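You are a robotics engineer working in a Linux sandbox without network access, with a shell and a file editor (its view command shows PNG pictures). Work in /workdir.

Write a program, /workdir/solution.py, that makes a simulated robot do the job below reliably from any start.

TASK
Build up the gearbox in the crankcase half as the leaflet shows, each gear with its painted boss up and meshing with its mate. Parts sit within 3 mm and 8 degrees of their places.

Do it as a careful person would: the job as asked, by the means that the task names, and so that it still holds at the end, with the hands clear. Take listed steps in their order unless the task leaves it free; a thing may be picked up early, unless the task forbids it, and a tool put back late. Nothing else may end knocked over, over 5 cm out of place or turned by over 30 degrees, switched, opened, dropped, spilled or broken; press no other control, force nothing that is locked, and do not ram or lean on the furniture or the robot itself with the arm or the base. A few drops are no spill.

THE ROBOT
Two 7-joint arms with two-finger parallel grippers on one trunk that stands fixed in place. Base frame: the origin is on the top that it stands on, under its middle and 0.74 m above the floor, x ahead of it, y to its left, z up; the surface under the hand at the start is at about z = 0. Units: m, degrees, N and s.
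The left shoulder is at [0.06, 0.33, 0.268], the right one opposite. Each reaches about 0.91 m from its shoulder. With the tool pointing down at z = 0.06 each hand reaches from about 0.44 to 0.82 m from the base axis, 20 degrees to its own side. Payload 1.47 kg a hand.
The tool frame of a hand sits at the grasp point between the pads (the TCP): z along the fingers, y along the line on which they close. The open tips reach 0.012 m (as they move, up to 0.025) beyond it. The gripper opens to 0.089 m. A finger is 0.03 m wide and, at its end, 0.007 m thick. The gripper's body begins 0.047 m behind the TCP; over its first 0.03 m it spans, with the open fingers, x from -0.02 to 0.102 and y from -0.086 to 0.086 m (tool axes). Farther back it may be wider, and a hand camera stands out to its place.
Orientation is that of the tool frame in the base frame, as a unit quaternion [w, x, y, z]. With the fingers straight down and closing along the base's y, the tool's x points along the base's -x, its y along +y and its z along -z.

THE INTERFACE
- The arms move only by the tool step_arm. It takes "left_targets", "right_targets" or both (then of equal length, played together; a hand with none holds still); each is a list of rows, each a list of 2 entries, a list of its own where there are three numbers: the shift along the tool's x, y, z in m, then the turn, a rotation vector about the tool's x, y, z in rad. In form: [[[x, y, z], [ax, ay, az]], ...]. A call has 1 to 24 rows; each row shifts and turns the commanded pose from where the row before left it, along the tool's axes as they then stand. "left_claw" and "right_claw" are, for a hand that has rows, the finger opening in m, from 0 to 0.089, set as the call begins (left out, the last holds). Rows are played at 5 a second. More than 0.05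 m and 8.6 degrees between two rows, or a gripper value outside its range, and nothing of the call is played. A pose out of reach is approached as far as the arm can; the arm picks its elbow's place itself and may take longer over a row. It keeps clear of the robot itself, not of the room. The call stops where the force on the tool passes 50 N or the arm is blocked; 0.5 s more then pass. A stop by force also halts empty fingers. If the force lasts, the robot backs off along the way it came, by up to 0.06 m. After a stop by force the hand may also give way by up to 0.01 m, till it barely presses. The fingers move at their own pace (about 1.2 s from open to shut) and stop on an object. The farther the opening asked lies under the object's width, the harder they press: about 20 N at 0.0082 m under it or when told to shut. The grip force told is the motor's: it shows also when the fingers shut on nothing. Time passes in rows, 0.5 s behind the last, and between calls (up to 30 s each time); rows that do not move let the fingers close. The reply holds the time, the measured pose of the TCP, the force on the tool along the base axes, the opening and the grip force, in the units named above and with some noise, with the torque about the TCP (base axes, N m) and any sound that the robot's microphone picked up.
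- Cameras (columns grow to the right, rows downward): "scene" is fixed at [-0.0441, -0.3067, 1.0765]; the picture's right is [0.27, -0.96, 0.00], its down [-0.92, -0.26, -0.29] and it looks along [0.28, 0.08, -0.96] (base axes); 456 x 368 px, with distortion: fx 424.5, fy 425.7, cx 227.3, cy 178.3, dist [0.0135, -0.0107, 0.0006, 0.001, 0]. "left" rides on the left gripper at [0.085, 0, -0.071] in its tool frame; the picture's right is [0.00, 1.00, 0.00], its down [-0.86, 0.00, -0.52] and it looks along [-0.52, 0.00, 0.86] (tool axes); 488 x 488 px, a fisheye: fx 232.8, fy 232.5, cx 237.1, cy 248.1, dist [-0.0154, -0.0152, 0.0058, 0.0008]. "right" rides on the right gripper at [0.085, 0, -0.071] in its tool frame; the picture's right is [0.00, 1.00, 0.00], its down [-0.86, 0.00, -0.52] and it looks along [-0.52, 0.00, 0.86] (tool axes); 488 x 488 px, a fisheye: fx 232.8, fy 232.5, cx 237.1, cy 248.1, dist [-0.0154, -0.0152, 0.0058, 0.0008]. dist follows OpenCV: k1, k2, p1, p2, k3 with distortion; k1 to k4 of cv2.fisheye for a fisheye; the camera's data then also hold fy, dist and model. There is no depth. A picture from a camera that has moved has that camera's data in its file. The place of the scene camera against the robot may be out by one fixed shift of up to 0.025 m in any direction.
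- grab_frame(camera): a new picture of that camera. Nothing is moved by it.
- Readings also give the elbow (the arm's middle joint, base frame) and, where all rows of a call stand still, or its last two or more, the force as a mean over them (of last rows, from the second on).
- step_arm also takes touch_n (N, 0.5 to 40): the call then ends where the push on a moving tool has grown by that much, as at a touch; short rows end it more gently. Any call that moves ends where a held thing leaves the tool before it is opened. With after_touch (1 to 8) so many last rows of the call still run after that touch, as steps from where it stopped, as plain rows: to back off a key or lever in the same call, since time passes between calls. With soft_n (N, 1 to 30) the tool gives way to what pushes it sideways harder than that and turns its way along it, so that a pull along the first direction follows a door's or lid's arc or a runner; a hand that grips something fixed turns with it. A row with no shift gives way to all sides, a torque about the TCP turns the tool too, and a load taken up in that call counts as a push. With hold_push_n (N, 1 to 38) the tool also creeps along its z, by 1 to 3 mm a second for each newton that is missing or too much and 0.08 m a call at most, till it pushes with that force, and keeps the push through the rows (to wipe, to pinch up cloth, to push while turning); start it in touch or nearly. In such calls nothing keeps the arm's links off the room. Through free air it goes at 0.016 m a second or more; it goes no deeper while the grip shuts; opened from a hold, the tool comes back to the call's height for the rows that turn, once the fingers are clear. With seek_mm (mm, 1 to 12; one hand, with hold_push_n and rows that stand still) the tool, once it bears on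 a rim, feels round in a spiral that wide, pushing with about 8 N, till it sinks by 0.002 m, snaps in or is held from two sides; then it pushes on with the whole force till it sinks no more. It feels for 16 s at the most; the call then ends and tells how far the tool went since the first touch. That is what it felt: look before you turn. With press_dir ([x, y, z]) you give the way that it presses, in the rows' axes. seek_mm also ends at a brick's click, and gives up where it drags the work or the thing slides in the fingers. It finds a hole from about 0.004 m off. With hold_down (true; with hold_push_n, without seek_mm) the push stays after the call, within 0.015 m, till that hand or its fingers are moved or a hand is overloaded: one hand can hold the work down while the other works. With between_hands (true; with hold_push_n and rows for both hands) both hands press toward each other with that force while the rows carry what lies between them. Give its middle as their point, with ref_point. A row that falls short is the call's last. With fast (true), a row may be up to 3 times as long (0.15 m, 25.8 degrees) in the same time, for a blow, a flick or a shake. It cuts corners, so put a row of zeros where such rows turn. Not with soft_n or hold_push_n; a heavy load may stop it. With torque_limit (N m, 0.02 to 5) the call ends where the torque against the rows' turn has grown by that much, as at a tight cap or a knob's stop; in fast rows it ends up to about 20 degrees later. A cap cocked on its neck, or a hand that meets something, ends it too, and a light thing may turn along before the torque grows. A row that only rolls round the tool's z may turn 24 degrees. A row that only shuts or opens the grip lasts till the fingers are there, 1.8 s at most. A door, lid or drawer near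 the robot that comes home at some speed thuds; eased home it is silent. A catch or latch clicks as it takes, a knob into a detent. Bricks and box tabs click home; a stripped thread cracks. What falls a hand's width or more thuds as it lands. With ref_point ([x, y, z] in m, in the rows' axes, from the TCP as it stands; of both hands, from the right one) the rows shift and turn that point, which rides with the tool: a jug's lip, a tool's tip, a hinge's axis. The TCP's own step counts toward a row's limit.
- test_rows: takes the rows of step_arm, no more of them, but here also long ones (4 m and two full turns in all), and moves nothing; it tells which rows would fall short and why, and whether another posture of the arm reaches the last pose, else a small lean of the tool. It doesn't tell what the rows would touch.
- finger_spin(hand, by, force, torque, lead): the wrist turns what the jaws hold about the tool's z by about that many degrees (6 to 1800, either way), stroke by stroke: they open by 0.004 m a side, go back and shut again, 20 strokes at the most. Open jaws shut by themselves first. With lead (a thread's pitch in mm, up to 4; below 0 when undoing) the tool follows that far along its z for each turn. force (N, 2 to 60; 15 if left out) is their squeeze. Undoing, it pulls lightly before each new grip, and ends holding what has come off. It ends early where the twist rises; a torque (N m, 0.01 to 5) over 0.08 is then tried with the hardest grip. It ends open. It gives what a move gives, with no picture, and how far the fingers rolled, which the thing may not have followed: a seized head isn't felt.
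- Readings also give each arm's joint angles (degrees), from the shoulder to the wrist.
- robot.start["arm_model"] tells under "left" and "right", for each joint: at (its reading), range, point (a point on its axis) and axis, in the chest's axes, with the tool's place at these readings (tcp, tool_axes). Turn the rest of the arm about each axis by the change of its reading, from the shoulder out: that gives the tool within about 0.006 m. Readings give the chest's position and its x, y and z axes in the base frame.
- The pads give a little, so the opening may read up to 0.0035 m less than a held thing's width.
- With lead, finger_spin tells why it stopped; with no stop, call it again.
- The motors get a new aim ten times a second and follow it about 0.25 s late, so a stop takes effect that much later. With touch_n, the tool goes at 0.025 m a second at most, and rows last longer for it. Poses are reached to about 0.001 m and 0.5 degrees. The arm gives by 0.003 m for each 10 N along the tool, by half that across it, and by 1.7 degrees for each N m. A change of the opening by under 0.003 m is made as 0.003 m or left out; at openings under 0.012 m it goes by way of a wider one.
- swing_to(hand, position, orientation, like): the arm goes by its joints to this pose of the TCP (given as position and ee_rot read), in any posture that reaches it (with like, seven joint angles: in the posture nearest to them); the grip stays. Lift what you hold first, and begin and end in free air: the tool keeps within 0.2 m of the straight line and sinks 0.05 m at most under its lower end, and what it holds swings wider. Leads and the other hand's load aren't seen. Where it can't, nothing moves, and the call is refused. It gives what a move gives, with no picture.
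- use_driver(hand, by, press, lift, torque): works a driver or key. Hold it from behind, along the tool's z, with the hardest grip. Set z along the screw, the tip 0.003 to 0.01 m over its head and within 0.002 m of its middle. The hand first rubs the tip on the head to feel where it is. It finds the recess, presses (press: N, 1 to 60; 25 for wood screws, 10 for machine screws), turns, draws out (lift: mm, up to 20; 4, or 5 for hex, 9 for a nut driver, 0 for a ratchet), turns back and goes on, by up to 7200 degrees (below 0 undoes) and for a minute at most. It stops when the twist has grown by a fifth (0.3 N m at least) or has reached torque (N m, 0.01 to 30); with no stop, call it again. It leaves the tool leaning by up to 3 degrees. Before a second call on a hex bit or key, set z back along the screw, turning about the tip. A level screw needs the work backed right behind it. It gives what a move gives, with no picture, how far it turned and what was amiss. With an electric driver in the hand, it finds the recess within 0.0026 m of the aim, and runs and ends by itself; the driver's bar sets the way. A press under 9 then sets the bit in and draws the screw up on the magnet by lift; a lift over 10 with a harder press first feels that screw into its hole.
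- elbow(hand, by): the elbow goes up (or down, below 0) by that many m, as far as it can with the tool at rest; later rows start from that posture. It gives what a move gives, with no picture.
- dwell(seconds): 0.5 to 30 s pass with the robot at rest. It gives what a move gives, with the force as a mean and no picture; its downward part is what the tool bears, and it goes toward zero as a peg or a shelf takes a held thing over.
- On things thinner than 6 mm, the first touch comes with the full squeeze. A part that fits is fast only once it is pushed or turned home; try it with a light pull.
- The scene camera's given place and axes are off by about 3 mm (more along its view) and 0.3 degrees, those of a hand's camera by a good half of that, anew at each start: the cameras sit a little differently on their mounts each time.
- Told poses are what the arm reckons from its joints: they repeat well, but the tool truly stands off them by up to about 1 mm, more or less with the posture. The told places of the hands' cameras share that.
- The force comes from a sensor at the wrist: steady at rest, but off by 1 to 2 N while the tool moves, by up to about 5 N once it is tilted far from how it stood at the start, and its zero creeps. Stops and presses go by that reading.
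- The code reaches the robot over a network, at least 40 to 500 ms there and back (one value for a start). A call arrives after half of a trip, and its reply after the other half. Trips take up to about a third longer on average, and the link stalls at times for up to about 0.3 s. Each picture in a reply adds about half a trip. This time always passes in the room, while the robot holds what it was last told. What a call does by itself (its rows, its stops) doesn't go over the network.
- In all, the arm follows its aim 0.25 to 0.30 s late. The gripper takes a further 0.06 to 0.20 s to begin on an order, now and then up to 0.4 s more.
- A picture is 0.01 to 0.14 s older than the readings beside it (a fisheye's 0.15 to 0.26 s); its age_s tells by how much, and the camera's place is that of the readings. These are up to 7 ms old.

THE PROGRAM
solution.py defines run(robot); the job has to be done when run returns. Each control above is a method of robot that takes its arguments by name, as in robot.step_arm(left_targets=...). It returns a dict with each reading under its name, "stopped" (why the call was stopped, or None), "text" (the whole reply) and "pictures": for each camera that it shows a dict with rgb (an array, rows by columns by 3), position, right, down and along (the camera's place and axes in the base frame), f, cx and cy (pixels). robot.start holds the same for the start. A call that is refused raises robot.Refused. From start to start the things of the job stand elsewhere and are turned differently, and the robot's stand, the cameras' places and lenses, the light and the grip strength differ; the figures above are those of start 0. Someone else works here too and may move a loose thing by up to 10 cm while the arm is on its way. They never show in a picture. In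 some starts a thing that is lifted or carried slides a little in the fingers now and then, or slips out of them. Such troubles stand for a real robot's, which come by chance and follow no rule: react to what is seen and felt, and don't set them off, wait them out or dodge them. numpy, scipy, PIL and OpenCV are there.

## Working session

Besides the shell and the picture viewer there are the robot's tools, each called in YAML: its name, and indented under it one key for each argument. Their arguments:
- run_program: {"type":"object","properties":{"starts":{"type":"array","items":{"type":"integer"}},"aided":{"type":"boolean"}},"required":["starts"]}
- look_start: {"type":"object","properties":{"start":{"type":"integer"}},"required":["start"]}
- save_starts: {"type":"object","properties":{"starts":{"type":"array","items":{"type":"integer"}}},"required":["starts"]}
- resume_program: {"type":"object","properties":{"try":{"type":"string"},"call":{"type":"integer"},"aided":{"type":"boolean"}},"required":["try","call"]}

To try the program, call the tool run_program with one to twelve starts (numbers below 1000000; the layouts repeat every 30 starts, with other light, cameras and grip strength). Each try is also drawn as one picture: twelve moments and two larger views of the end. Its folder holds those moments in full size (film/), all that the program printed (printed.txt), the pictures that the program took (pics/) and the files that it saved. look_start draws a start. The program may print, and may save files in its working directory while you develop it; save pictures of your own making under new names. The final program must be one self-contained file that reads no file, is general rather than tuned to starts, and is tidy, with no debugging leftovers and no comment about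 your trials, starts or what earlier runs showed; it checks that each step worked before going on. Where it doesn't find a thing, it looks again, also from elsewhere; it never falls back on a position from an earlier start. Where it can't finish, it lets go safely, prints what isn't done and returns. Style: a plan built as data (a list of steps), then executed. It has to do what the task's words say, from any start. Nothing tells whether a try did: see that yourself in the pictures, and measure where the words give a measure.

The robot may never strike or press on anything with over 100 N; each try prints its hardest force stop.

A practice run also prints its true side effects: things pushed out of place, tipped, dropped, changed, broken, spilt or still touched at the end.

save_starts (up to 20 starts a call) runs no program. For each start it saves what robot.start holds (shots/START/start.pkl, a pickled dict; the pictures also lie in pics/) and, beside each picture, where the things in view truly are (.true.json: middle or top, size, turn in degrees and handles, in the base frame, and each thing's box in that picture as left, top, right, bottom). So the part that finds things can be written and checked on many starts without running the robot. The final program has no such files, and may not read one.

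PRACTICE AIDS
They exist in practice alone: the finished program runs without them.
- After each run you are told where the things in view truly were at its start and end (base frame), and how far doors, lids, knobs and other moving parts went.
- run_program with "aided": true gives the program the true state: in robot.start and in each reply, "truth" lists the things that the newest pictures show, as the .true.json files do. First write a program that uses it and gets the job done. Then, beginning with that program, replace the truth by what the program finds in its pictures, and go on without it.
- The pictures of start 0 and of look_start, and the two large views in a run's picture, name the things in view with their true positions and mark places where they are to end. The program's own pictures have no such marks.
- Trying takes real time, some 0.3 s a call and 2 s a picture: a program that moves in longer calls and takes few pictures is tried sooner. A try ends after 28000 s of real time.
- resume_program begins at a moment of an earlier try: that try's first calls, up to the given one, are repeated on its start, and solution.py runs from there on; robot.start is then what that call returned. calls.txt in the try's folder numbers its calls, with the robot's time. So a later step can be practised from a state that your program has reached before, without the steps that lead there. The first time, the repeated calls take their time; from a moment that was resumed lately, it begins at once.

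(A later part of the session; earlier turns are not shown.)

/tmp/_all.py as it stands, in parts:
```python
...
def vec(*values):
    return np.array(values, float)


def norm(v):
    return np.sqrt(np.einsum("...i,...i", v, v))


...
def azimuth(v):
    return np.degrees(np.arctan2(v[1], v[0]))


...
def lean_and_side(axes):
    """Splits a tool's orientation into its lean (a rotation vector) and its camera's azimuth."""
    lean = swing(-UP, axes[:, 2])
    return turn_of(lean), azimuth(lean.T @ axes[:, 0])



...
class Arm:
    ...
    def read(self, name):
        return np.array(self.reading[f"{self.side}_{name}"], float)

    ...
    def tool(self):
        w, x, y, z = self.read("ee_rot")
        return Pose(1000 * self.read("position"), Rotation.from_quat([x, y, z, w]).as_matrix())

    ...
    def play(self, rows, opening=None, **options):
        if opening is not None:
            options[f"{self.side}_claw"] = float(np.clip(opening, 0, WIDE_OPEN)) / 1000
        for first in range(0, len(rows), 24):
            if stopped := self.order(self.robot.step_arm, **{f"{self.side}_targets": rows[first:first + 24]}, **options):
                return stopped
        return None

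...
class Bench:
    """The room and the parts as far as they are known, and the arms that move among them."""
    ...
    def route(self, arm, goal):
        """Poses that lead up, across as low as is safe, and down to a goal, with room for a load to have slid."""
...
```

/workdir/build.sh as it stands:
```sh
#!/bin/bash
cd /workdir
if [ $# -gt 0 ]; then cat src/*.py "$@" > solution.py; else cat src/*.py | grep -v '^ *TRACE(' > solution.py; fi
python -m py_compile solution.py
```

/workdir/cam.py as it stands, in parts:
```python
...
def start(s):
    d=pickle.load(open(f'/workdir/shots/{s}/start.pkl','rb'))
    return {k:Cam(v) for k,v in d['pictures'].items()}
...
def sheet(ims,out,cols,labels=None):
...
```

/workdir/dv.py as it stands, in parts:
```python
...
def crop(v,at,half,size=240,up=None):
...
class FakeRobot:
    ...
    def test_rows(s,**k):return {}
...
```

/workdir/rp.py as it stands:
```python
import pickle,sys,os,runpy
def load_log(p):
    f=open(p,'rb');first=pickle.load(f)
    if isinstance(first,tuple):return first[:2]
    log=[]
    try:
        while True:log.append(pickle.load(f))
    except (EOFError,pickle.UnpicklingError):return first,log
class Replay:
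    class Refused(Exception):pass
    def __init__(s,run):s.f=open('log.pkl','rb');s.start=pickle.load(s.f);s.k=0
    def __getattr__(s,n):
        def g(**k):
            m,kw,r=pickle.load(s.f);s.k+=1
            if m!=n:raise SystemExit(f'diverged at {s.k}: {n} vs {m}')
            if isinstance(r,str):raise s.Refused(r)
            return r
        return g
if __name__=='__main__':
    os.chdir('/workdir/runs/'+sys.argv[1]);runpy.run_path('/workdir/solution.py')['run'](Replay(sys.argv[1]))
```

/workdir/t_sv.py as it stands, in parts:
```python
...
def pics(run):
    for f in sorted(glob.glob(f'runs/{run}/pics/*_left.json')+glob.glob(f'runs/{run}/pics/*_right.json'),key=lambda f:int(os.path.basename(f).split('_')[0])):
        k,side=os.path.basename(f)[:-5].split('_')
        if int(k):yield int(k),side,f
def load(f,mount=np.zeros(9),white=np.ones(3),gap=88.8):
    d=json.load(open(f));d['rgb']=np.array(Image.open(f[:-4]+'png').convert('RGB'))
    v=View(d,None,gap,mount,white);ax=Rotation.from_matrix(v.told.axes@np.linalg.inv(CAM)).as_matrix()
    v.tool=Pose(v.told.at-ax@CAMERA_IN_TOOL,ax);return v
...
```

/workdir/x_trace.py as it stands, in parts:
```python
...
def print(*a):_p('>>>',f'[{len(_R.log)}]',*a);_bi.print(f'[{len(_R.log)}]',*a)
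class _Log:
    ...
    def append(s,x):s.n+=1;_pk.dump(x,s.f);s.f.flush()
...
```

```bash
cd /workdir && export OMP_NUM_THREADS=1 OPENBLAS_NUM_THREADS=1 && cat > _a.py <<'E'
from t_sv import *
run='035_start157';P=list(pics(run));ims=[]
print(len(P),P[-1])
for k,side,f in P[-46:]:
    v=load(f);l,sd=lean_and_side(v.tool.axes)
    print(k,side,v.tool.at.round(),'lean',round(norm(l)),'az',round(azimuth(v.tool.axis)),'side',round(sd))
E
python _a.py; awk 'NR>=425' runs/035_start157/calls.txt | awk '{printf "%s:%s:%s ", $1,int($2),substr($4,1,4)}' | fold -w 220
```

```text
111 (679, 'right', 'runs/035_start157/pics/679_right.json')
350 left [249. 239.  69.] lean 0 az -75 side -75
358 left [316.  75. 182.] lean 0 az 109 side -85
366 left [321.  20. 189.] lean 0 az -17 side -85
369 left [272. 295. 176.] lean 1 az 175 side 6
371 left [249. 298.  69.] lean 0 az -145 side -74
380 left [321.  33. 178.] lean 0 az 64 side -95
388 left [316. -22. 188.] lean 0 az -42 side -95
391 left [271. 369. 217.] lean 0 az 119 side -64
394 left [264. 368. 151.] lean 0 az -163 side 16
402 left [379.  26. 157.] lean 0 az 172 side -15
412 left [403.  20. 190.] lean 0 az -148 side -15
417 right [ 397. -150.  176.] lean 0 az -99 side 80
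419 right [ 422. -150.   85.] lean 0 az 155 side 0
427 right [309. -74. 153.] lean 90 az 95 side 95
439 right [303. -31. 188.] lean 2 az 95 side 95
444 right [ 459. -243.  175.] lean 0 az -110 side 76
447 right [ 455. -242.   68.] lean 15 az -4 side -4
455 right [397. 134. 127.] lean 15 az 16 side 15
465 right [419. 141. 130.] lean 0 az 113 side 15
471 left [120. -87. 175.] lean 0 az 111 side -97
474 left [ 112. -114.  215.] lean 0 az -82 side 137
477 left [ 107. -101.  215.] lean 0 az 13 side -138
487 left [ 140. -142.  215.] lean 0 az 81 side -48
489 left [ 142. -115.  216.] lean 0 az -135 side 37
492 left [123. -88. 175.] lean 0 az 85 side -98
494 left [ 111. -118.   57.] lean 0 az 73 side -179
504 left [230. -49. 115.] lean 90 az -45 side -45
508 left [ 115. -118.   56.] lean 11 az -178 side -178
520 right [ 129. -116.  175.] lean 0 az 4 side 102
522 right [ 111. -116.   57.] lean 0 az -78 side -178
526 right [ 130. -117.  175.] lean 0 az -146 side 9
529 right [ 119. -109.   61.] lean 13 az -1 side 89
532 right [ 130. -118.  176.] lean 0 az 66 side 78
534 right [ 105. -117.   59.] lean 47 az -2 side -2
543 right [253. -78. 115.] lean 90 az 115 side 115
553 right [253. -79. 117.] lean 90 az 115 side 115
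563 right [254. -81. 118.] lean 91 az 115 side 115
574 right [254. -82. 118.] lean 91 az 115 side 115
585 right [ 128. -116.   70.] lean 48 az -2 side -2
596 left [ 127. -101.  175.] lean 0 az 87 side -81
599 left [ 103. -117.   59.] lean 45 az -2 side -3
606 left [228. -48. 115.] lean 90 az -45 side -45
617 left [ 125. -119.   72.] lean 52 az -1 side -2
665 right [ 204. -168.  174.] lean 0 az -67 side 80
669 right [ 193. -178.   91.] lean 0 az -134 side 1
679 right [ 382. -224.   85.] lean 0 az -70 side 90
425:786:grab 426:787:elbo 427:792:step 428:792:grab 429:793:elbo 430:797:step 431:797:grab 432:798:elbo 433:799:step 434:800:elbo 435:801:step 436:803:step 437:805:swin 438:811:step 439:813:step 440:813:grab 441:817:step
 442:817:grab 443:826:test 444:831:step 445:831:grab 446:837:step 447:837:grab 448:838:step 449:841:step 450:843:step 451:845:step 452:846:elbo 453:846:test 454:852:step 455:855:step 456:855:grab 457:856:test 458:861:ste
p 459:864:step 460:864:grab 461:865:step 462:867:step 463:869:step 464:870:step 465:880:step 466:883:step 467:884:elbo 468:884:test 469:890:step 470:891:step 471:891:grab 472:895:step 473:895:grab 474:911:test 475:916:st
ep 476:918:step 477:918:grab 478:919:elbo 479:924:step 480:924:grab 481:926:test 482:929:step 483:929:grab 484:935:step 485:935:grab 486:936:step 487:939:step 488:941:step 489:942:step 490:942:test 491:948:step 492:951:s
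tep 493:952:grab 494:953:step 495:954:step 496:956:step 497:958:step 498:960:step 499:962:step 500:964:step 501:964:test 502:966:step 503:966:grab 504:967:step 505:968:step 506:970:step 507:972:step 508:973:step 509:975:
step 510:977:step 511:977:test 512:978:step 513:979:grab 514:980:step 515:981:step 516:983:step 517:985:step 518:986:step 519:988:step 520:990:step 521:990:test 522:991:step 523:992:grab 524:993:step 525:994:step 526:995
:step 527:997:step 528:999:step 529:1000:step 530:1002:step 531:1003:test 532:1009:step 533:1013:step 534:1013:grab 535:1014:step 536:1016:step 537:1018:step 538:1019:step 539:1020:step 540:1029:step 541:1031:step 542:10
32:test 543:1037:step 544:1039:step 545:1039:grab 546:1045:step 547:1045:grab 548:1046:step 549:1050:step 550:1051:step 551:1053:step 552:1053:test 553:1059:step 554:1059:grab 555:1060:test 556:1061:elbo 557:1061:test 55
8:1063:step 559:1067:swin 560:1067:test 561:1073:step 562:1076:step 563:1077:test 564:1080:step 565:1080:grab 566:1081:step 567:1083:step 568:1085:step 569:1086:step 570:1087:step 571:1093:step 572:1094:step 573:1096:elb
o 574:1096:test 575:1096:test 576:1110:step 577:1111:step 578:1111:test 579:1112:step 580:1113:step 581:1113:test 582:1114:step 583:1114:step 584:1114:test 585:1115:step 586:1116:step 587:1116:test 588:1117:step 589:1118
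:step 590:1118:test 591:1118:test 592:1119:step 593:1120:step 594:1120:test 595:1120:test 596:1120:test 597:1121:step 598:1122:step 599:1122:test 600:1123:step 601:1124:step 602:1124:test 603:1125:step 604:1126:step 605:
1126:test 606:1127:step 607:1127:step 608:1128:test 609:1128:step 610:1129:step 611:1134:step 612:1135:grab 613:1135:step 614:1136:step 615:1141:step 616:1141:grab 617:1142:step 618:1145:step 619:1147:step 620:1149:step 
621:1150:step 622:1151:step 623:1152:elbo 624:1152:test 625:1157:step 626:1157:grab 627:1158:step 628:1160:step 629:1162:step 630:1163:step 631:1165:step 632:1168:step 633:1169:step 634:1171:elbo 635:1171:test 636:1176:s
tep 637:1176:test 638:1188:step 639:1189:step 640:1189:test 641:1190:step 642:1191:step 643:1191:test 644:1192:step 645:1193:step 646:1193:test 647:1193:test 648:1194:step 649:1195:step 650:1195:test 651:1196:step 652:11
96:step 653:1196:test 654:1197:step 655:1198:step 656:1203:step 657:1206:step 658:1206:test 659:1207:step 660:1207:test 661:1219:step 662:1219:test 663:1220:step 664:1220:test 665:1221:step 666:1221:test 667:1221:step 66
8:1222:test 669:1222:step 670:1222:test 671:1223:step 672:1223:test 673:1224:step 674:1224:test 675:1225:step 676:1225:test 677:1225:step 678:1226:test 679:1226:step 680:1226:test 681:1227:step 682:1227:test 683:1228:ste
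p 684:1228:test 685:1229:step 686:1230:step 687:1230:step 688:1231:step 689:1232:step 690:1233:step 691:1233:step 692:1234:step 693:1235:step 694:1236:step 695:1237:step 696:1237:step 697:1238:step 698:1239:step 699:1240
:step 700:1240:step 701:1241:step 702:1242:step 
```

```bash
cd /workdir && export OMP_NUM_THREADS=1 OPENBLAS_NUM_THREADS=1 && cat > _a.py <<'E'
from t_sv import *
run='035_start157';P={k:f for k,s,f in pics(run)};ims=[]
for k in (471,494,504,508,520,522,529,534,543,553,574,585,599,606,617,665):
    v=load(P[k]);at=v.tool.at if k not in(471,520,665) else vec(128,-122,8)
    im,_=crop(v,at,45,300);im=np.clip(im*1.3,0,255).astype(np.uint8);cv2.putText(im,str(k),(3,15),0,.6,(255,255,0));ims.append(im)
sheet(ims,'a',4)
E
python _a.py; cat src/50_grips.py
```

```text
# ---------------------------------------------------------------- grips and carries

PLAY, TIGHT_PLAY, FIRM = 9.0, 5.0, 13.0
DETOUR, GRAZING, AWKWARD, TOO_AWKWARD = 3.5, 6, 12, 30
IN_THE_AIR = 190


@dataclass(frozen=True)
class Grip:
    """A way to pinch a part across a width, with a cost that is the higher the weaker it is.

    The tool is tilted from the part's axis, about the line on which the fingers close, and then rolled. The fingers'
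    lower corner lies at a height over the part's foot, and so far short of its axis. From there they may sink on by
    feel. They come open by the play, and are asked to close by the squeeze more than the part lets them.
    """
    width: float
    height: float
    tilt: float = 0
    short: float = 15
    cost: float = 0
    sink: float = 0
    roll: float = 0
    squeeze: float = FIRM
    play: float = PLAY
    frame: Pose = SIDEWAYS

    @property
    def opening(self):
        return self.width + self.play

    @property
    def hold(self):
        """The tool's pose in the part's frame."""
        axes = turn(NORTH, self.tilt) @ np.diag([1.0, -1.0, -1.0])
        at = vec(self.short, 0, self.height) - axes @ vec(15, 0, tip_reach(self.width))
        return self.frame * Pose(at, axes @ turn(UP, self.roll))


SHAFT_GRIPS = [Grip(14.6, 64), Grip(14.6, 74, cost=0.5), Grip(14.6, 85, cost=1.5), Grip(14.6, 66, 22, 12, 1),
               Grip(14.6, 64, 45, 10, 1.5), Grip(14.6, 48, 45, 14.7, 2), Grip(14.6, 43, 90, -6, 1.5),
               Grip(14.6, 70, 90, -6, 2)]
GRIPS = {
    BEARING: [Grip(34.4, 3.5), Grip(34.4, 3.5, 0, 7, 1), Grip(34.4, 3, 15, 5, 1.5), Grip(34.4, 2.6, 30, 2, 2.5),
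              Grip(34.4, 2.4, 45, 0, 3.5), Grip(34.4, 6.8, cost=4), Grip(34.4, -18, 90, -8, 4)],
    MAIN_SHAFT: SHAFT_GRIPS,
    LAY_SHAFT: SHAFT_GRIPS,
    WASHER: [Grip(26.8, -5.5), Grip(26.8, -3.5, cost=2), Grip(26.8, -5, 0, 6, 1.5), Grip(26.8, -5, 20, 5, 1.5),
             Grip(26.8, -2, 30, 0, 3, squeeze=3)]
    + [Grip(26.8, 0.9, tilt, short, cost, 3, squeeze=2, play=TIGHT_PLAY)
       for tilt, short, cost in ((45, 0.9, 3.5), (32, 1, 4), (20, 1.5, 5), (10, 2, 6), (0, 3, 7), (0, 15, 7))],
    DRUM: [Grip(34.2, 48), Grip(34.2, 58, cost=0.5), Grip(34.2, 68, cost=1.5), Grip(34.2, 50, 22, 13, 1),
           Grip(34.2, 43, 45, 7, 1.5), Grip(34.2, 42, 60, 1, 2), Grip(34.2, 25, 90, -12, 1.5),
           Grip(34.2, 48, 90, -12, 2), Grip(34.2, 34, 90, -6, 4)],
    SPINDLE: [Grip(13.8, 54), Grip(13.8, 64, cost=0.5), Grip(13.8, 73, cost=1.5), Grip(13.8, 55, 22, 12, 1),
              Grip(13.8, 54, 45, 10, 1.5), Grip(13.8, 54, 60, 4, 2), Grip(13.8, 54, 90, -10, 2),
              Grip(27.6, 19, 90, -10, 1.5), Grip(27.6, 19, 90, -5, 4), Grip(13.8, 52, 90, -4.5, 4.5)],
    DOWEL: [Grip(10, 9.8), Grip(10, 12, cost=1.5), Grip(10, 9.8, 0, 6, 1), Grip(10, 9.8, 15, 4, 1.5),
            Grip(10, 9.5, 30, 1, 3), Grip(10, 9.5, 45, 0, 4), Grip(10, 12.5, 90, -4.1, 2, 1.5)],
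    STRAINER: [Grip(44, 18), Grip(44, 25, cost=1), Grip(44, 19, 25, 3, 2), Grip(44, 20, 90, -1.6, 2, 2),
               Grip(44, 5, 45, 19.6, 3, 2), Grip(34, 2, 90, -1.6, 2, 2, roll=90)],
}


def gear_grips(shape):
    """By the boss, right down on the face if that is wide enough for the open fingers; or by the teeth."""
    height, sink = (9.3, 0.8) if shape.radius > 18.5 else (9.8, 0)
    across = 2 * shape.radius
    return [Grip(24.4, height, sink=sink), Grip(24.4, height, 0, 6, 1.5, sink), Grip(24.4, height, 20, 2, 3),
            Grip(across, 1.5, 45, 0, 3.5), Grip(across, -11, 90, -8, 3), Grip(across, 9, 180, -15, 2),
            Grip(across, 6, 180, -15, 2.5), Grip(across, 9, 205, -3, 3)]


def grips_of(shape):
    grips = GRIPS.get(shape) or gear_grips(shape)
    grips = grips + [replace(grip, roll=grip.roll + 180) for grip in grips if grip.tilt % 180 or abs(grip.short) != 15]
    return sorted(grips, key=lambda grip: grip.cost)


def improvised_grips(part, solids, draws=80000):
    """Grips drawn by chance all over a part's waists: the best of those that find room where it lies."""
    shape, found = part.shape, []
    pose, thin = Pose(part.pose.at, shape.facing(part.pose.axes, UP)), shape.height < 3
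    for frame, width, low, high in shape.waists:
        tilts, rolls, spins = (CHANCE.choice(values, draws) for values in (range(0, 360, 5), (0, 180), shape.spins))
        inward, deep = np.exp(CHANCE.uniform(np.log(0.5 if thin else 1.5), np.log((15, 10)), (draws, 2))).T
        bites = np.stack([15 + (15 - inward) * CHANCE.choice((-1, 1), draws), 0 * deep, deep], 1)
        spots, tilted = CHANCE.uniform(low, high, (draws, 3)), turn(tilts[:, None] * NORTH) @ np.diag([1.0, -1.0, -1.0])
        corners, spun = spots + np.einsum("nij,nj->ni", tilted, bites), pose.axes @ turn(spins[:, None] * UP)
        at = pose.at + np.einsum("nij,nj->ni", spun, frame(corners - tilted @ vec(15, 0, tip_reach(width))))
        axes = spun @ frame.axes @ tilted @ turn(rolls[:, None] * UP)
        costs = 3 + 5 / np.sqrt(np.minimum(inward, deep)) + norm(frame(spots) - shape.bulk * UP) / 10
        costs += 5 * (shape.teeth > 0 and frame.at[0] > 0)
        totals, kept = costs + 8 * (1 + axes[:, 2, 2]), np.flatnonzero(axes[:, 2, 2] < -0.5)
        hand = hand_points(width + TIGHT_PLAY)
        tips = np.concatenate([corners_of(*box) for box in hand_boxes(width + TIGHT_PLAY)[:2]])
        for points, rise, most in (tips, 0, draws), (hand[::17], 0, 6000), (hand, 0, 600), (hand, 25, 100):
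            kept = kept[np.argsort(totals[kept])[:most]]
            placed = at[kept, None] + points @ axes[kept].transpose(0, 2, 1) + rise * UP
            gaps = gaps_to(solids + [part.solid] * (not rise), placed, 3).min(1)
            totals[kept] -= gaps / 2
            kept = kept[gaps > 0.8]
        found += [(totals[k], Grip(width, corners[k, 2], tilts[k], corners[k, 0], costs[k], 1.5, rolls[k],
                                   2 if thin else FIRM, TIGHT_PLAY, frame)) for k in kept[:12]]
    return [grip for _, grip in sorted(found, key=lambda entry: entry[0])[:20]]


def best_tool(arm, shape, hold, opening, pose, solids, bound):
    """The least awkward way round a part in which the tool can hold it, and its cost, if that is under a bound."""
    pose = Pose(pose.at, shape.facing(pose.axes, UP))
    tools = [pose * hold.turned(turn(UP, spin), np.zeros(3)) for spin in shape.spins]
    costs = np.array([arm.strain(tool) for tool in tools])
    lifts = [(25, 0), (60, 0)] if pose.at[2] < IN_THE_AIR else []
    for ways in [(0, 0)], [(0, 0), (0, 22), (0, 45), *lifts]:
        tools, costs = [tool for tool, cost in zip(tools, costs) if cost < bound], costs[costs < bound]
        if not tools:
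            return None, np.inf
        passed = [tool.shifted(up * UP - back * tool.axis) for tool in tools for up, back in ways]
        gaps = gaps_along(solids, hand_points(opening), passed).reshape(len(tools), len(ways), -1).min(1)
        totals = costs + crowding(gaps)
        costs[totals > totals.min() + 2] = np.inf
    return tools[totals.argmin()], totals.min()


def moved_with(tool, before, after, whole=False):
    """The tool's pose when a part goes from one pose to another; its spin counts only if the whole pose does."""
    rotation = after.axes @ before.axes.T if whole else swing(before.axis, after.axis)
    return tool.turned(rotation, before.at).shifted(after.at - before.at)


@dataclass(eq=False)
class Carry:
    """How a part gets from a source to a target: by which arm, in which grip, and the tool's two poses.

    Once the part is gripped, held is its pose in the tool's frame; borne tells that it has been pushed against its seat.
    """
    cost: float
    part: Part
    arm: Arm
    grip: Grip
    source: Pose
    pick: Pose
    target: Pose = None
    place: Pose = None
    held: Pose = None
    borne: bool = False

    @property
    def pose(self):
        return self.arm.tool * self.held

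    @property
    def pinch(self):
        """The middle of where the pads bear on the part, in the tool's frame."""
        points = self.held(self.part.shape.skin)
        beyond = box_distance(points[:, ::2], vec(-15, -15), vec(15, tip_reach(self.grip.width))) - abs(points[:, 1])
        return points[np.argsort(beyond)[:12]].mean(0) * (1, 0, 1)

    def grasp(self, pose):
        """Notes that the fingers have shut on the part, which squares it up between them."""
        shape = self.part.shape
        self.held = self.arm.tool.inverse() * pose
        across = self.held.axes @ (self.source.axes.T @ self.pick.axes[:, 1])
        if shape.round and abs(self.held.axis[1]) < 0.7:
            across = unit(NORTH - self.held.axis * self.held.axis[1])
        self.held = self.held.turned(swing(across, NORTH), self.pinch)
        middle = shape.height / 2 * UP
        self.held = self.held.shifted((self.grip.hold.local(middle) - self.held(middle)) * NORTH)
        self.arm.carry = self

    def placing(self, target):
        """The tool's pose, near the planned one, that brings the part as it lies in the fingers to a target."""
        return moved_with(self.place, self.place * self.held, target)

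    def divert(self, targets, solids):
        """Aims at the easiest target in reach, for the part as it lies in the fingers. Tells whether there is one."""
        ways = [(*best_tool(self.arm, self.part.shape, self.held.inverse(), self.grip.opening, target, solids, TOO_AWKWARD),
                 target) for target in targets]
        for place, cost, target in sorted(ways, key=lambda way: way[1]):
            if cost < TOO_AWKWARD and self.arm.can_visit(place):
                self.target, self.place = target, place
                return True
        return False

    def check(self):
        if not self.arm.pinches(self.grip.width):
            self.part.lose(self.arm.tool.at)
            self.arm.carry = None
            self.arm.set_fingers(self.grip.opening)
            raise Setback("it slipped out of the fingers", 0.2)


def takings(part, pose, grips, arms, solids):
    """The ways in which some arms can take a part that lies at a pose, as carries that have no target yet."""
    shape, found = part.shape, []
    sources = [pose] + [pose * Pose(shape.height * UP, turn(EAST, 180))] * bool(shape.reversible)
    for grip, arm, source in itertools.product(grips, arms, sources):
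        spent = grip.cost + 2 * part.mishaps[arm, grip]
        pick, cost = best_tool(arm, shape, grip.hold, grip.opening, source, solids, TOO_AWKWARD - spent)
        if spent + cost < TOO_AWKWARD:
            found.append(Carry(spent + cost, part, arm, grip, source, pick))
    return found


def by_cost(carries):
    return sorted(carries, key=lambda carry: carry.cost)


def aimed(takes, targets, solids, bound):
    """Carries aimed at one of some targets, that cost less than a bound and little more than their arm's best."""
    found = []
    for take, target in itertools.product(by_cost(takes), targets):
        left = min([bound] + [carry.cost + 4 for carry in found if carry.arm is take.arm]) - take.cost
        if left > 0:
            place, cost = best_tool(take.arm, take.part.shape, take.grip.hold, take.grip.opening, target, solids, left)
            if cost < left:
                found.append(replace(take, cost=take.cost + cost, target=target, place=place))
    return by_cost(found)


def headroom(part, others):
    """How near a part would come to some others when it is lifted, but for where it touches them already."""
    solids, skin = [other.solid for other in others], part.shape.skin
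    skin = skin[gaps_to(solids, part.pose(skin)[:, None]).min(1) > 1.5]
    return gaps_along(solids, skin, [part.pose.shifted(rise * UP) for rise in range(4, 100, 4)]).min()
```

View /workdir/v/a.png

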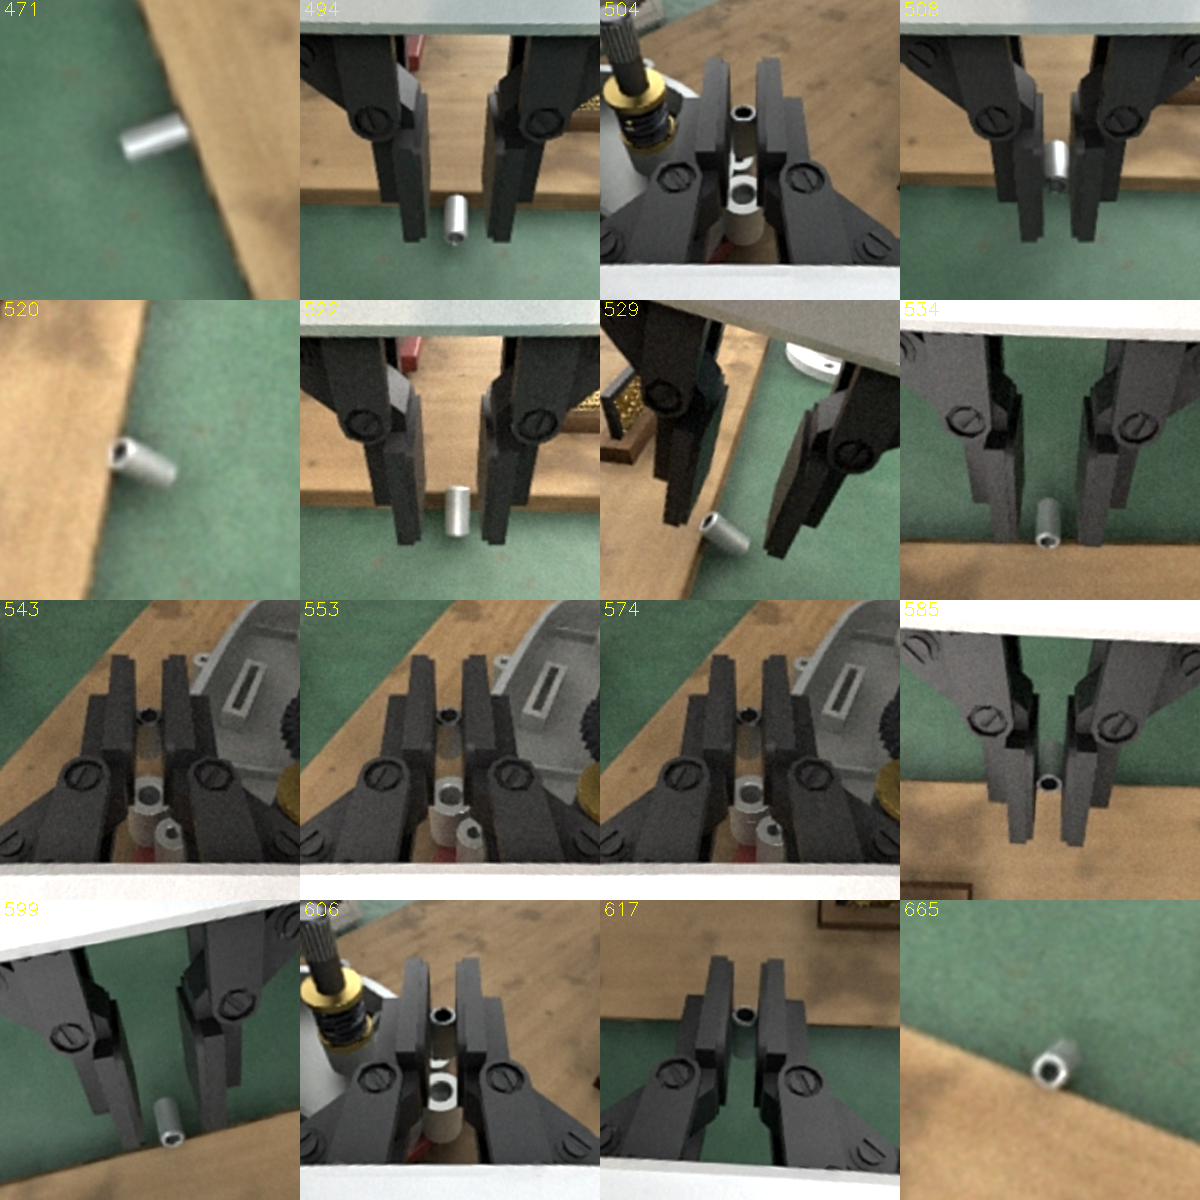

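```bash
cd /workdir && cat > x_probe.py <<'E'


def TRACE(*a):pass
def run(robot):
    np.set_printoptions(precision=1,suppress=True,linewidth=200)
    S=robot.start
    import pickle;pickle.dump({k:v for k,v in S.items() if k!='pictures'},open('start.pkl','wb'))
    print(S.keys())
    S0=pickle.load(open('/workdir/shots/7/start.pkl','rb'))
    for k in('arm_model','chest position'):S.setdefault(k,S0[k])
    b=Bench(robot);L,R=b.arms
    def show(t):
        for a in b.arms[:1]:print(t,a.side,a.tool.at,lean_and_side(a.tool.axes),'J',a.read('joint angles'),'E',1000*a.read('elbow'),a.reading.get('stopped'))
        print('   ',[l[:300] for l in a.reading.get('text','').split('\n') if not l.startswith(("left_","right_","time_s","chest"))])
    show('start');print(S0['arm_model']['left'])
    rows=L.rows(b.route(L,L.rest));print(len(rows))
    print(robot.test_rows(left_targets=rows[:24]))
    for i in range(0,len(rows),3):
        L.play(rows[i:i+3]);show(i)
E
./build.sh x_probe.py; cat src/05_hand.py | head -80
```

```text
# ---------------------------------------------------------------- the gripper's shape

WIDE_OPEN = 89.0
CAMERA_BOXES = 2
WRIST = 247.0
WRIST_BOX = vec(-45, -45, -WRIST - 50), vec(45, 45, -230)


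def tip_reach(opening):
    """How far the finger tips stand beyond the TCP: they swing on links."""
    return np.sqrt(55 ** 2 - (opening / 2 - 9) ** 2) - 29.7


def hand_boxes(opening):
    """The gripper as boxes in the tool's frame: the fingers first, the camera and its bracket last."""
    half, tip = opening / 2, tip_reach(opening)
    finger = [((-15, half, tip - 12), (15, half + 7.5, tip)),
              ((-15, half, tip - 45), (15, half + 13, tip - 12)),
              ((-9, half + 3, tip - 68), (9, half + 35, tip - 42)),
              ((-9, 20, -100), (9, max(64, half + 43), tip - 60))]
    boxes = [box for (x0, y0, z0), (x1, y1, z1) in finger
             for box in (((x0, y0, z0), (x1, y1, z1)), ((x0, -y1, z0), (x1, -y0, z1)))]
    boxes += [((-21, -52, -80), (30, 52, -47)),
              ((-40, -52, -230), (40, 52, -80)),
              ((-60, -15, -127), (-30, 15, -78)),
              ((35, -12, -125), (90, 12, -90)),
              ((70, -14, -104), (108, 14, -62))]
    return np.array(boxes, float)


@cache
def hand_points(opening):
    """Points all over the gripper and the wrist, closer together on the fingers."""
    points = []
    for low, high in [*hand_boxes(opening), WRIST_BOX]:
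        pitch = 5 if high[2] > -30 else 10 if high[2] > -200 else 30
        lines = [np.linspace(a, b, int(np.ceil((b - a) / pitch)) + 1) for a, b in zip(low, high)]
        grid = np.stack(np.meshgrid(*lines), -1).reshape(-1, 3)
        points.append(grid[box_distance(grid, low, high) > -0.1])
    return np.concatenate(points)
```

resume_program:
  try: "035_start157"
  call: 572

```text
start 157: the program ran to its end; ended at 1111 s after 15 calls; force stops 0; side effects: none; picture: runs/036_start157/film.png
truly, at the start (base frame, m): shaft bearing middle [0.203, 0.383, 0.018], turned 157.0 degrees; shaft bearing middle [0.186, 0.141, 0.018], turned -110.0 degrees; main shaft middle [0.365, 0.317, 0.064], turned 81.0 degrees; lay shaft middle [0.411, 0.285, 0.065], turned -90.0 degrees; white marked lay gear middle [0.416, -0.176, 0.02], turned 11.0 degrees; red marked main gear middle [0.367, 0.222, 0.02], turned 26.0 degrees; red marked lay gear middle [0.3, -0.312, 0.02], turned -10.0 degrees; yellow marked main gear middle [0.302, 0.291, 0.02], turned -114.0 degrees; yellow marked lay gear middle [0.308, -0.18, 0.02], turned -90.0 degrees; blue marked main gear middle [0.333, 0.385, 0.02], turned -90.0 degrees; blue marked lay gear middle [0.287, -0.243, 0.02], turned -92.0 degrees; thrust washer middle [0.248, 0.24, 0.021], turned -90.0 degrees; thrust washer middle [0.248, 0.3, 0.021], turned -90.0 degrees; shift drum middle [0.264, 0.369, 0.058], turned 119.0 degrees; kick start spindle middle [0.311, 0.22, 0.026], turned -89.0 degrees; oil strainer middle [0.193, -0.18, 0.029], turned -90.0 degrees
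truly, at the end (base frame, m): shaft bearing middle [0.32, 0.005, 0.056], turned -58.0 degrees; shaft bearing middle [0.319, 0.047, 0.056], turned -58.0 degrees; main shaft middle [0.319, 0.047, 0.09], turned 36.0 degrees; lay shaft middle [0.32, 0.005, 0.09], turned -140.0 degrees; white marked lay gear middle [0.32, 0.005, 0.071], turned -8.0 degrees; red marked main gear middle [0.32, 0.047, 0.087], turned -41.0 degrees; red marked lay gear middle [0.32, 0.005, 0.087], turned 56.0 degrees; yellow marked main gear middle [0.32, 0.047, 0.103], turned -161.0 degrees; yellow marked lay gear middle [0.32, 0.005, 0.103], turned -32.0 degrees; blue marked main gear middle [0.32, 0.047, 0.119], turned 171.0 degrees; blue marked lay gear middle [0.319, 0.005, 0.119], turned -32.0 degrees; thrust washer middle [0.319, 0.047, 0.128], turned -100.0 degrees; thrust washer middle [0.319, 0.005, 0.128], turned -111.0 degrees; shift drum middle [0.38, 0.029, 0.084], turned 88.0 degrees; kick start spindle middle [0.307, -0.052, 0.082], turned 35.0 degrees; oil strainer middle [0.193, -0.18, 0.029], turned -90.0 degrees
', 'stops so far: 16']
18 left [488.9 124.2 133.2] (array([ -0.9, -25.1,   0. ]), np.float64(19.832243110818677)) J [-56.   75.3 100.7 137.6 -97.2  82.5 104.7] E [259.9 534.  351.8] None
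    ["left joints allow a turn about the tool's z of: [280.0, -70.0]", 'hardest press of base, trunk or arm so far: 72 N', 'stops so far: 16']
21 left [495.  206.6 132.9] (array([ -0.7, -20.5,   0. ]), np.float64(23.579341225295185)) J [-70.2  79.1 102.7 140.  -92.7  82.5  95.8] E [205.1 580.9 335. ] None
    ["left joints allow a turn about the tool's z of: [270.0, -80.0]", 'hardest press of base, trunk or arm so far: 72 N', 'stops so far: 16']
24 left [481.3 289.8 133.5] (array([ -0.5, -16.3,   0. ]), np.float64(26.752818919328902)) J [-84.5  82.8 105.  142.6 -87.6  84.5  86.4] E [138.  613.1 317.9] None
    ["left joints allow a turn about the tool's z of: [260.0, -90.0]", 'hardest press of base, trunk or arm so far: 72 N', 'stops so far: 16']
27 left [448.6 368.4 133.2] (array([ -0.4, -12.1,   0. ]), np.float64(30.560785068927107)) J [-99.   86.2 107.1 145.1 -82.3  88.   77.8] E [ 63.9 625.9 303. ] None
    ["left joints allow a turn about the tool's z of: [250.0, -100.0]", 'hardest press of base, trunk or arm so far: 72 N', 'stops so far: 16']
30 left [400.  439.1 133. ] (array([-0.2, -7.5,  0. ]), np.float64(33.92670856547615)) J [-113.    88.9  109.3  147.1  -77.2   93.1   69.2] E [ -9.1 618.9 291. ] None
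    ["left joints allow a turn about the tool's z of: [240.0, -110.0]", 'hardest press of base, trunk or arm so far: 72 N', 'stops so far: 16']
33 left [336.7 498.6 133. ] (array([ 0.2, -3. ,  0. ]), np.float64(37.70367156137248)) J [-126.8   91.5  111.7  149.   -73.3   99.7   61.3] E [-77.1 594.  279.9] None
    ["left joints allow a turn about the tool's z of: [240.0, -120.0]", 'hardest press of base, trunk or arm so far: 72 N', 'stops so far: 16']
36 left [288.7 529.7 163.2] (array([ 0.1, -0.2,  0. ]), np.float64(39.878095833619035)) J [-134.5   91.4  118.3  147.6  -66.4  105.8   56. ] E [-113.   571.9  286.1] None
    ["left joints allow a turn about the tool's z of: [240.0, -150.0]", 'hardest press of base, trunk or arm so far: 72 N', 'stops so far: 16']
39 left [289.4 529.6 223.5] (array([ 0. , -0.1,  0. ]), np.float64(39.87809583361904)) J [-130.8   86.8  127.   140.7  -57.9  109.6   56.6] E [-98.  578.  315.9] None
    ["left joints allow a turn about the tool's z of: [250.0, -150.0]", 'hardest press of base, trunk or arm so far: 72 N', 'stops so far: 16']
```

```bash
cd /workdir && grep -v "^    \[" runs/036_start157/printed.txt | sed 's/np.float64//g; s/array//g' | cut -c1-900 | head -14; grep -h "hardest" runs/036_start157/printed.txt | head -3 | cut -c1-400
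```

```text
dict_keys(['stopped', 'text', 'time_s', 'left_position', 'left_ee_rot', 'left_contact_force', 'left_moment', 'left_finger_gap', 'left_finger_force', 'left_joint angles', 'left_elbow', 'left hand out of reach, approached as far as the arm can', 'right_position', 'right_ee_rot', 'right_contact_force', 'right_moment', 'right_finger_gap', 'right_finger_force', 'right_joint angles', 'right_elbow', "left joints allow a turn about the tool's z of", 'chest position', 'chest axes', 'hardest press of base, trunk or arm so far', 'stops so far', 'pictures', 'arm_model'])
start left [  99.2 -118.2  131.7] (([ -1.5, -51.1,   0. ]), (-1.2703643520993344)) J [ 39.3  57.1  84.9 121.  -86.8 115.5 151.4] E [219.1 131.9 423. ] None
{'at': [29.79, -23.03, -19.16, 129.54, -7.72, 72.5, -165.66], 'range': [[-175.0, 175.0], [-116.0, 118.0], [-175.0, 175.0], [-3.0, 181.0], [-175.0, 175.0], [-95.0, 178.0], [-175.0, 175.0]], 'point': [[0.06, 0.33, 0.0], [0.06, 0.33, 0.0], [-0.0395, 0.3869, 0.2697], [0.0087, 0.3792, 0.2891], [0.3501, 0.3024, 0.2593], [0.3501, 0.3024, 0.2593], [0.4236, 0.2835, 0.1623]], 'axis': [[0.0, 0.0, -1.0], [0.4968, 0.8679, 0.0], [0.3395, -0.1943, -0.9203], [0.2072, 0.9698, -0.1284], [-0.9237, 0.2371, 0.3009], [0.2486, 0.9686, -0.0002], [0.0002, 0.0002, 1.0]], 'slides': [False, False, False, False, False, False, False], 'tcp': [0.4236, 0.2834, 0.0125], 'tool_axes': [[-1.0, 0.0008, 0.0002], [0.0009, 1.0, -0.0002], [-0.0002, -0.0002, -1.0]]}
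41
{'stopped': None, 'text': "left hand would fall short: row 1, 2, 3 (row 1: the arm would meet the robot's body; short by 0.036 m and 0.0 degrees; another posture of the arm reaches the last pose)", 'left hand would fall short': "row 1, 2, 3 (row 1: the arm would meet the robot's body; short by 0.036 m and 0.0 degrees; another posture of the arm reaches the last pose)", 'pictures': {}}
0 left [  99.2 -118.1  131.7] (([ -1.5, -51.1,   0. ]), (-1.2703643520993344)) J [ 39.3  57.1  84.9 121.1 -86.8 115.5 151.4] E [219.1 131.9 423. ] None
3 left [ 189.6 -127.2  132.3] (([ -1.3, -46.7,   0. ]), (2.496153242821895)) J [ 22.   57.9  88.2 124.6 -92.9 107.7 144.3] E [271.1 188.2 421.9] None
6 left [ 277.5 -111.6  132.1] (([ -1.2, -42.3,   0. ]), (5.780058963035295)) J [  4.8  59.9  91.3 127.9 -97.6 100.  137. ] E [308.  257.  416.1] None
9 left [353.7 -75.9 132.6] (([ -1.2, -38. ,   0. ]), (9.10432673998482)) J [ -11.2   63.2   94.1  130.5 -100.6   93.7  129.6] E [324.8 328.9 403. ] None
12 left [416.1 -21.9 132.6] (([ -0.9, -33.8,   0. ]), (12.720057428731828)) J [ -26.5   66.9   96.4  132.8 -101.2   88.5  121.9] E [321.9 402.  388.9] None
15 left [462.5  46.4 132.9] (([ -0.9, -29.1,   0. ]), (16.159715205547972)) J [-41.4  70.9  98.6 135.  -99.7  84.4 113.3] E [299.9 472.2 371.1] None
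18 left [488.9 124.2 133.2] (([ -0.9, -25.1,   0. ]), (19.832243110818677)) J [-56.   75.3 100.7 137.6 -97.2  82.5 104.7] E [259.9 534.  351.8] None
21 left [495.  206.6 132.9] (([ -0.7, -20.5,   0. ]), (23.579341225295185)) J [-70.2  79.1 102.7 140.  -92.7  82.5  95.8] E [205.1 580.9 335. ] None
24 left [481.3 289.8 133.5] (([ -0.5, -16.3,   0. ]), (26.752818919328902)) J [-84.5  82.8 105.  142.6 -87.6  84.5  86.4] E [138.  613.1 317.9] None
dict_keys(['stopped', 'text', 'time_s', 'left_position', 'left_ee_rot', 'left_contact_force', 'left_moment', 'left_finger_gap', 'left_finger_force', 'left_joint angles', 'left_elbow', 'left hand out of reach, approached as far as the arm can', 'right_position', 'right_ee_rot', 'right_contact_force', 'right_moment', 'right_finger_gap', 'right_finger_force', 'right_joint angles', 'right_elbow', "lef
    ["left hand out of reach, approached as far as the arm can: row 1 (row 1: the arm would meet the robot's body; short by 0.028 m and 2.0 degrees)", "left joints allow a turn about the tool's z of: [320.0, -20.0]", 'hardest press of base, trunk or arm so far: 72 N', 'stops so far: 16']
    ["left hand out of reach, approached as far as the arm can: row 1 (row 1: the arm would meet the robot's body; short by 0.036 m and 0.0 degrees)", "left joints allow a turn about the tool's z of: [320.0, -20.0]", 'hardest press of base, trunk or arm so far: 72 N', 'stops so far: 16']
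```

```bash
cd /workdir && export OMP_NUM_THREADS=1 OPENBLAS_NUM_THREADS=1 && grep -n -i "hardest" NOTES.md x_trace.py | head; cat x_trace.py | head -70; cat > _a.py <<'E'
from rp import load_log
import glob,os
for f in sorted(glob.glob('runs/0[23]*/log.pkl')):
    try:start,log=load_log(f)
    except Exception as x:print(f,x);continue
    last=None;o=[];sh=0
    for k,(n,kw,r) in enumerate(log):
        if isinstance(r,str):continue
        h=r.get('hardest press of base, trunk or arm so far')
        if h is not None and h!=last:o.append((k+1,n,h));last=h
    if o:print(f,o)
E
python _a.py
```

```text
# ======== dev tracing
import pickle as _pk, time as _tm, builtins as _bi
np.set_printoptions(precision=2,suppress=True,linewidth=200)
_NAMES={s.shape:s.name.split("'s ")[-1].replace('far ','').replace('near ','') for s in PLAN}
_OUT=[];_EV=[]
def _p(*a):_OUT.append(' '.join(map(str,a)))
def print(*a):_p('>>>',f'[{len(_R.log)}]',*a);_bi.print(f'[{len(_R.log)}]',*a)
class _Log:
    def __init__(s,r):
        s.n=0;s.f=open('log.pkl' if type(r).__name__!='Replay' else '/dev/null','wb');_pk.dump(r.start,s.f)
    def append(s,x):s.n+=1;_pk.dump(x,s.f);s.f.flush()
    def __len__(s):return s.n
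class _Rec:
    def __init__(s,r):s.r=r;s.start=r.start;s.Refused=r.Refused;s.log=_Log(r);s.t=0;s.truth=None
    def __getattr__(s,n):
        f=getattr(s.r,n)
        def g(**k):
            try:r=f(**k)
            except s.Refused as e:s.log.append((n,k,str(e)));_p('    REFUSED',n,str(e)[:200]);raise
            s.t=r.get('time_s',s.t)
            if n=='grab_frame':s.truth=r.get('truth')
            s.log.append((n,k,{a:b for a,b in r.items() if a!='truth' or n=='grab_frame'}))
            if r.get('stopped') and 'as much as was asked' not in r['stopped']:_p('    !',len(s.log),r['stopped'][:110])
            if n=='test_rows' and 'short' in r['text']:_p('    test:',r['text'][:200])
            snd=[l for l in r.get('text','').split('\n') if 'sound' in l or 'heard' in l or 'microphone' in l]
            if snd:_p('    snd',len(s.log),snd[0][:100])
            return r
        return g
def _true(shape,near):
    key=_NAMES[shape].split();c=[t for t in (_R.truth or []) if all(k in t['name'] for k in key)]
    if not c:return ''
    t=min(c,key=lambda t:norm(1000*vec(*t['centre'])-near));return f"true d{(near-1000*vec(*t['centre'])).round(1)} t{t['tilt']}"
_P=lambda p:None if p is None else (p.at.copy(),p.axes.copy())
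def _ev(tag,part,**k):
    b=_F.bench
    _EV.append(dict(k=len(_R.log),tag=tag,i=b.parts.index(part),name=_NAMES[part.shape],case=_P(b.case),parts=[(_P(p.pose),p.seated) for p in b.parts],mounts={a.side:(a.mount.copy(),a.white.copy()) for a in b.arms},**k))
def TRACE(tag,*a):
    h=f'  [{len(_R.log)}] {tag}'
    if tag=='carry':
        c=a[0];g=c.grip;_p(f"== {h} t{_R.t:.0f} {_NAMES[c.part.shape]} {'seat' if a[1] else 'ASIDE '+str((c.target.at-_F.bench.case.at).round())+f' t{between(c.target.axis,UP):.0f}'} {c.arm.side} cost {c.cost:.1f} grip w{g.width:.0f},{g.height:.1f},{g.tilt},{g.short:.1f},{g.roll} at {(c.part.middle-_F.bench.case.at).round()} lean {between(c.pick.axis,-UP):.0f} tilt {between(c.source.axis,UP):.0f} twist {c.arm.twist(c.pick):.0f}>{c.arm.twist(c.place):.0f}")
    elif tag=='offers':pass
    elif tag=='review':
        if a[1]<.5:_p(h,_NAMES[a[0].shape],f'{a[1]:.2f}/{a[0].score:.2f}');_ev(tag,a[0])
    elif tag=='inspect':p,q,sc,cs=a;m=q.along(p.shape.height/2);_p(h,(m-p.middle).round(1),f'tilt {between(q.axis,UP):.1f} score {sc:.2f} {cs:.2f} was {p.score:.2f}',_true(p.shape,m));_ev(tag,p,pose=_P(q))
    elif tag=='closed':_p(h,f"gap {a[0].gap:.1f} force {a[0].read('finger_force')} off {a[1].local(a[0].tool.at).round(1)}")
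    elif tag=='held':
        v,c,q,sc=a;sh=c.part.shape;a0=c.held;a1=v.tool.inverse()*q
        _p(h,(a1.along(sh.height/2)-a0.along(sh.height/2)).round(1),f'tilt {between(a0.axis,a1.axis):.1f} sc {sc:.2f}',_true(sh,q.along(sh.height/2)));_ev(tag,c.part,held=_P(a0),pose=_P(q),pick=_P(c.pick),grip={**vars(c.grip),'frame':_P(c.grip.frame)})
    elif tag in('down','seek','on','twist','push'):c=a[0];_p(h,f'left {a[1]:.1f} F',c.arm.read('contact_force'),'xy',(c.pose.at[:2]-c.target.at[:2]).round(1))
    elif tag=='seat':
        v,st,p,r,m,sh=a;k=m.argmax();home=st.home(_F.bench.case)
        _p(h,f'rise {r[k]} sc {m[k]:.2f} at0 {m[:7].max():.2f} share {sh:.2f}',_true(st.shape,home.along(st.shape.height/2)));_ev(tag,p,step=PLAN.index(st))
    else:_p(h,*[np.round(x,2) if isinstance(x,(float,np.ndarray)) else x for x in a])
_run=run;_Fi=Fitter.__init__
def _init(s,b):
    global _F;_F=s;_Fi(s,b)
Fitter.__init__=_init
_loc=Bench.locate
def _locate(s,h,v,*a):
    was=[p for p in s.parts if not p.pose];r=_loc(s,h,v,*a)
    _p(f'  [{len(_R.log)}] locate','; '.join(f"{_NAMES[p.shape]} {p.score:.2f}"+(f" {p.middle.round()} t{between(p.pose.axis,UP):.0f} {_true(p.shape,p.middle)}" if len(was)<5 else '') if p.pose else 'MISSING '+_NAMES[p.shape] for p in was if len(was)<5 or p.score<.6))
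    if was:_ev('locate',was[0],was=[s.parts.index(p) for p in was],views=len(v))
    return r
Bench.locate=_locate
_sa=Bench.search_all
def _search_all(s):
    _search_all.n+=1
    if _search_all.n>4:raise StopIteration
```

```bash
cd /workdir && export OMP_NUM_THREADS=1 OPENBLAS_NUM_THREADS=1 && ls runs/*/log.pkl | wc -l; cat > _a.py <<'E'
from rp import load_log
import glob,os,re
from collections import Counter
C=Counter();S=Counter()
for f in sorted(glob.glob('runs/0[23]*/log.pkl')):
    try:start,log=load_log(f)
    except Exception as x:print(f,x);continue
    ks=set()
    for k,(n,kw,r) in enumerate(log):
        if isinstance(r,str):continue
        ks|=set(r)
        for key,v in r.items():
            if 'out of reach' in key:S[re.sub(r'[\d.]+','#',v.split(':')[1].split(';')[0]) if ':' in v else v]+=1
    C.update(ks)
for k,v in C.most_common():print(v,k)
print(S.most_common())
E
python _a.py; sed -n 70,120p x_trace.py
```

```text
81
75 left_finger_force
75 right_contact_force
75 chest axes
75 right_elbow
75 every row is in reach
75 left_position
75 chest position
75 taken
75 right_joint angles
75 left_ee_rot
75 left_finger_gap
75 right_finger_force
75 left_mean force
75 pictures
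75 left hand out of reach, approached as far as the arm can
75 left_elbow
75 left_joint angles
75 right_mean force
75 left_moment
75 right_moment
75 stopped
75 right_position
75 left joints allow a turn about the tool's z of
75 right hand out of reach, approached as far as the arm can
75 right_finger_gap
75 left_contact_force
75 text
75 truth
75 right_ee_rot
75 time_s
75 right joints allow a turn about the tool's z of
70 stopped in row 6 (left hand)
68 stopped in row 7 (left hand)
64 stopped in row 4 (right hand)
56 stopped in row 4 (left hand)
52 stopped in row 5 (left hand)
49 stopped in row 6 (right hand)
45 stopped in row 7 (right hand)
44 stopped in row 8 (left hand)
42 stopped in row 15 (right hand)
41 stopped in row 5 (right hand)
40 stopped in row 12 (right hand)
37 stopped in row 10 (right hand)
34 stopped in row 9 (right hand)
33 stopped in row 12 (left hand)
32 stopped in row 19 (right hand)
31 stopped in row 9 (left hand)
31 stopped in row 15 (left hand)
31 stopped in row 13 (left hand)
29 stopped in row 13 (right hand)
28 stopped in row 16 (right hand)
27 stopped in row 10 (left hand)
25 stopped in row 16 (left hand)
25 stopped in row 18 (right hand)
23 the right tool went since the first touch
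19 heard
17 left hand would fall short
15 stopped in row 3 (left hand)
15 right hand would fall short
14 the left tool went since the first touch
13 stopped in row 3 (right hand)
7 stopped in row 8 (right hand)
6 stopped in row 19 (left hand)
6 stopped in row 1 (right hand)
5 stopped in row 11 (right hand)
2 stopped in row 17 (right hand)
2 stopped in row 18 (left hand)
2 stopped in row 11 (left hand)
1 stopped in row 2 (right hand)
1 head pan, tilt
1 stops so far
1 stopped in row 14 (right hand)
1 stopped in row 1 (left hand)
[('row 1', 1410), (' the arm would meet the other arm', 149), (' the arm is stretched', 35), (" the arm would meet the robot's body", 33), (' joint #, # at its end (# is at the shoulder)', 25)]
    if _search_all.n>4:raise StopIteration
    _sa(s)
Bench.search_all=_search_all
def run(robot):
    global _R;_R=_Rec(robot);t=_tm.process_time()
    _search_all.n=0
    try:_run(_R)
    except StopIteration:print('dev stop')
    finally:
        open('trace.txt','w').write('\n'.join(_OUT)+'\n')
        _pk.dump(_EV,open('events.pkl','wb'))
_sc=Bench.search_changes
def _search_case(s):
    was=[p for p in s.parts if p.sought];k0=len(_R.log)
    if was:_ev('case',was[0],was=[s.parts.index(p) for p in was],k1=k0)
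    _sc(s)
    _p(f'  [{len(_R.log)}] changes','; '.join(f"{_NAMES[p.shape]} {p.score:.2f} {(p.middle-s.case.at).round()} t{between(p.pose.axis,UP):.0f} {_true(p.shape,p.middle)}" if p.pose else 'MISSING '+_NAMES[p.shape]+' '+_true(p.shape,s.case.at) for p in was))
Bench.search_changes=_search_case
```

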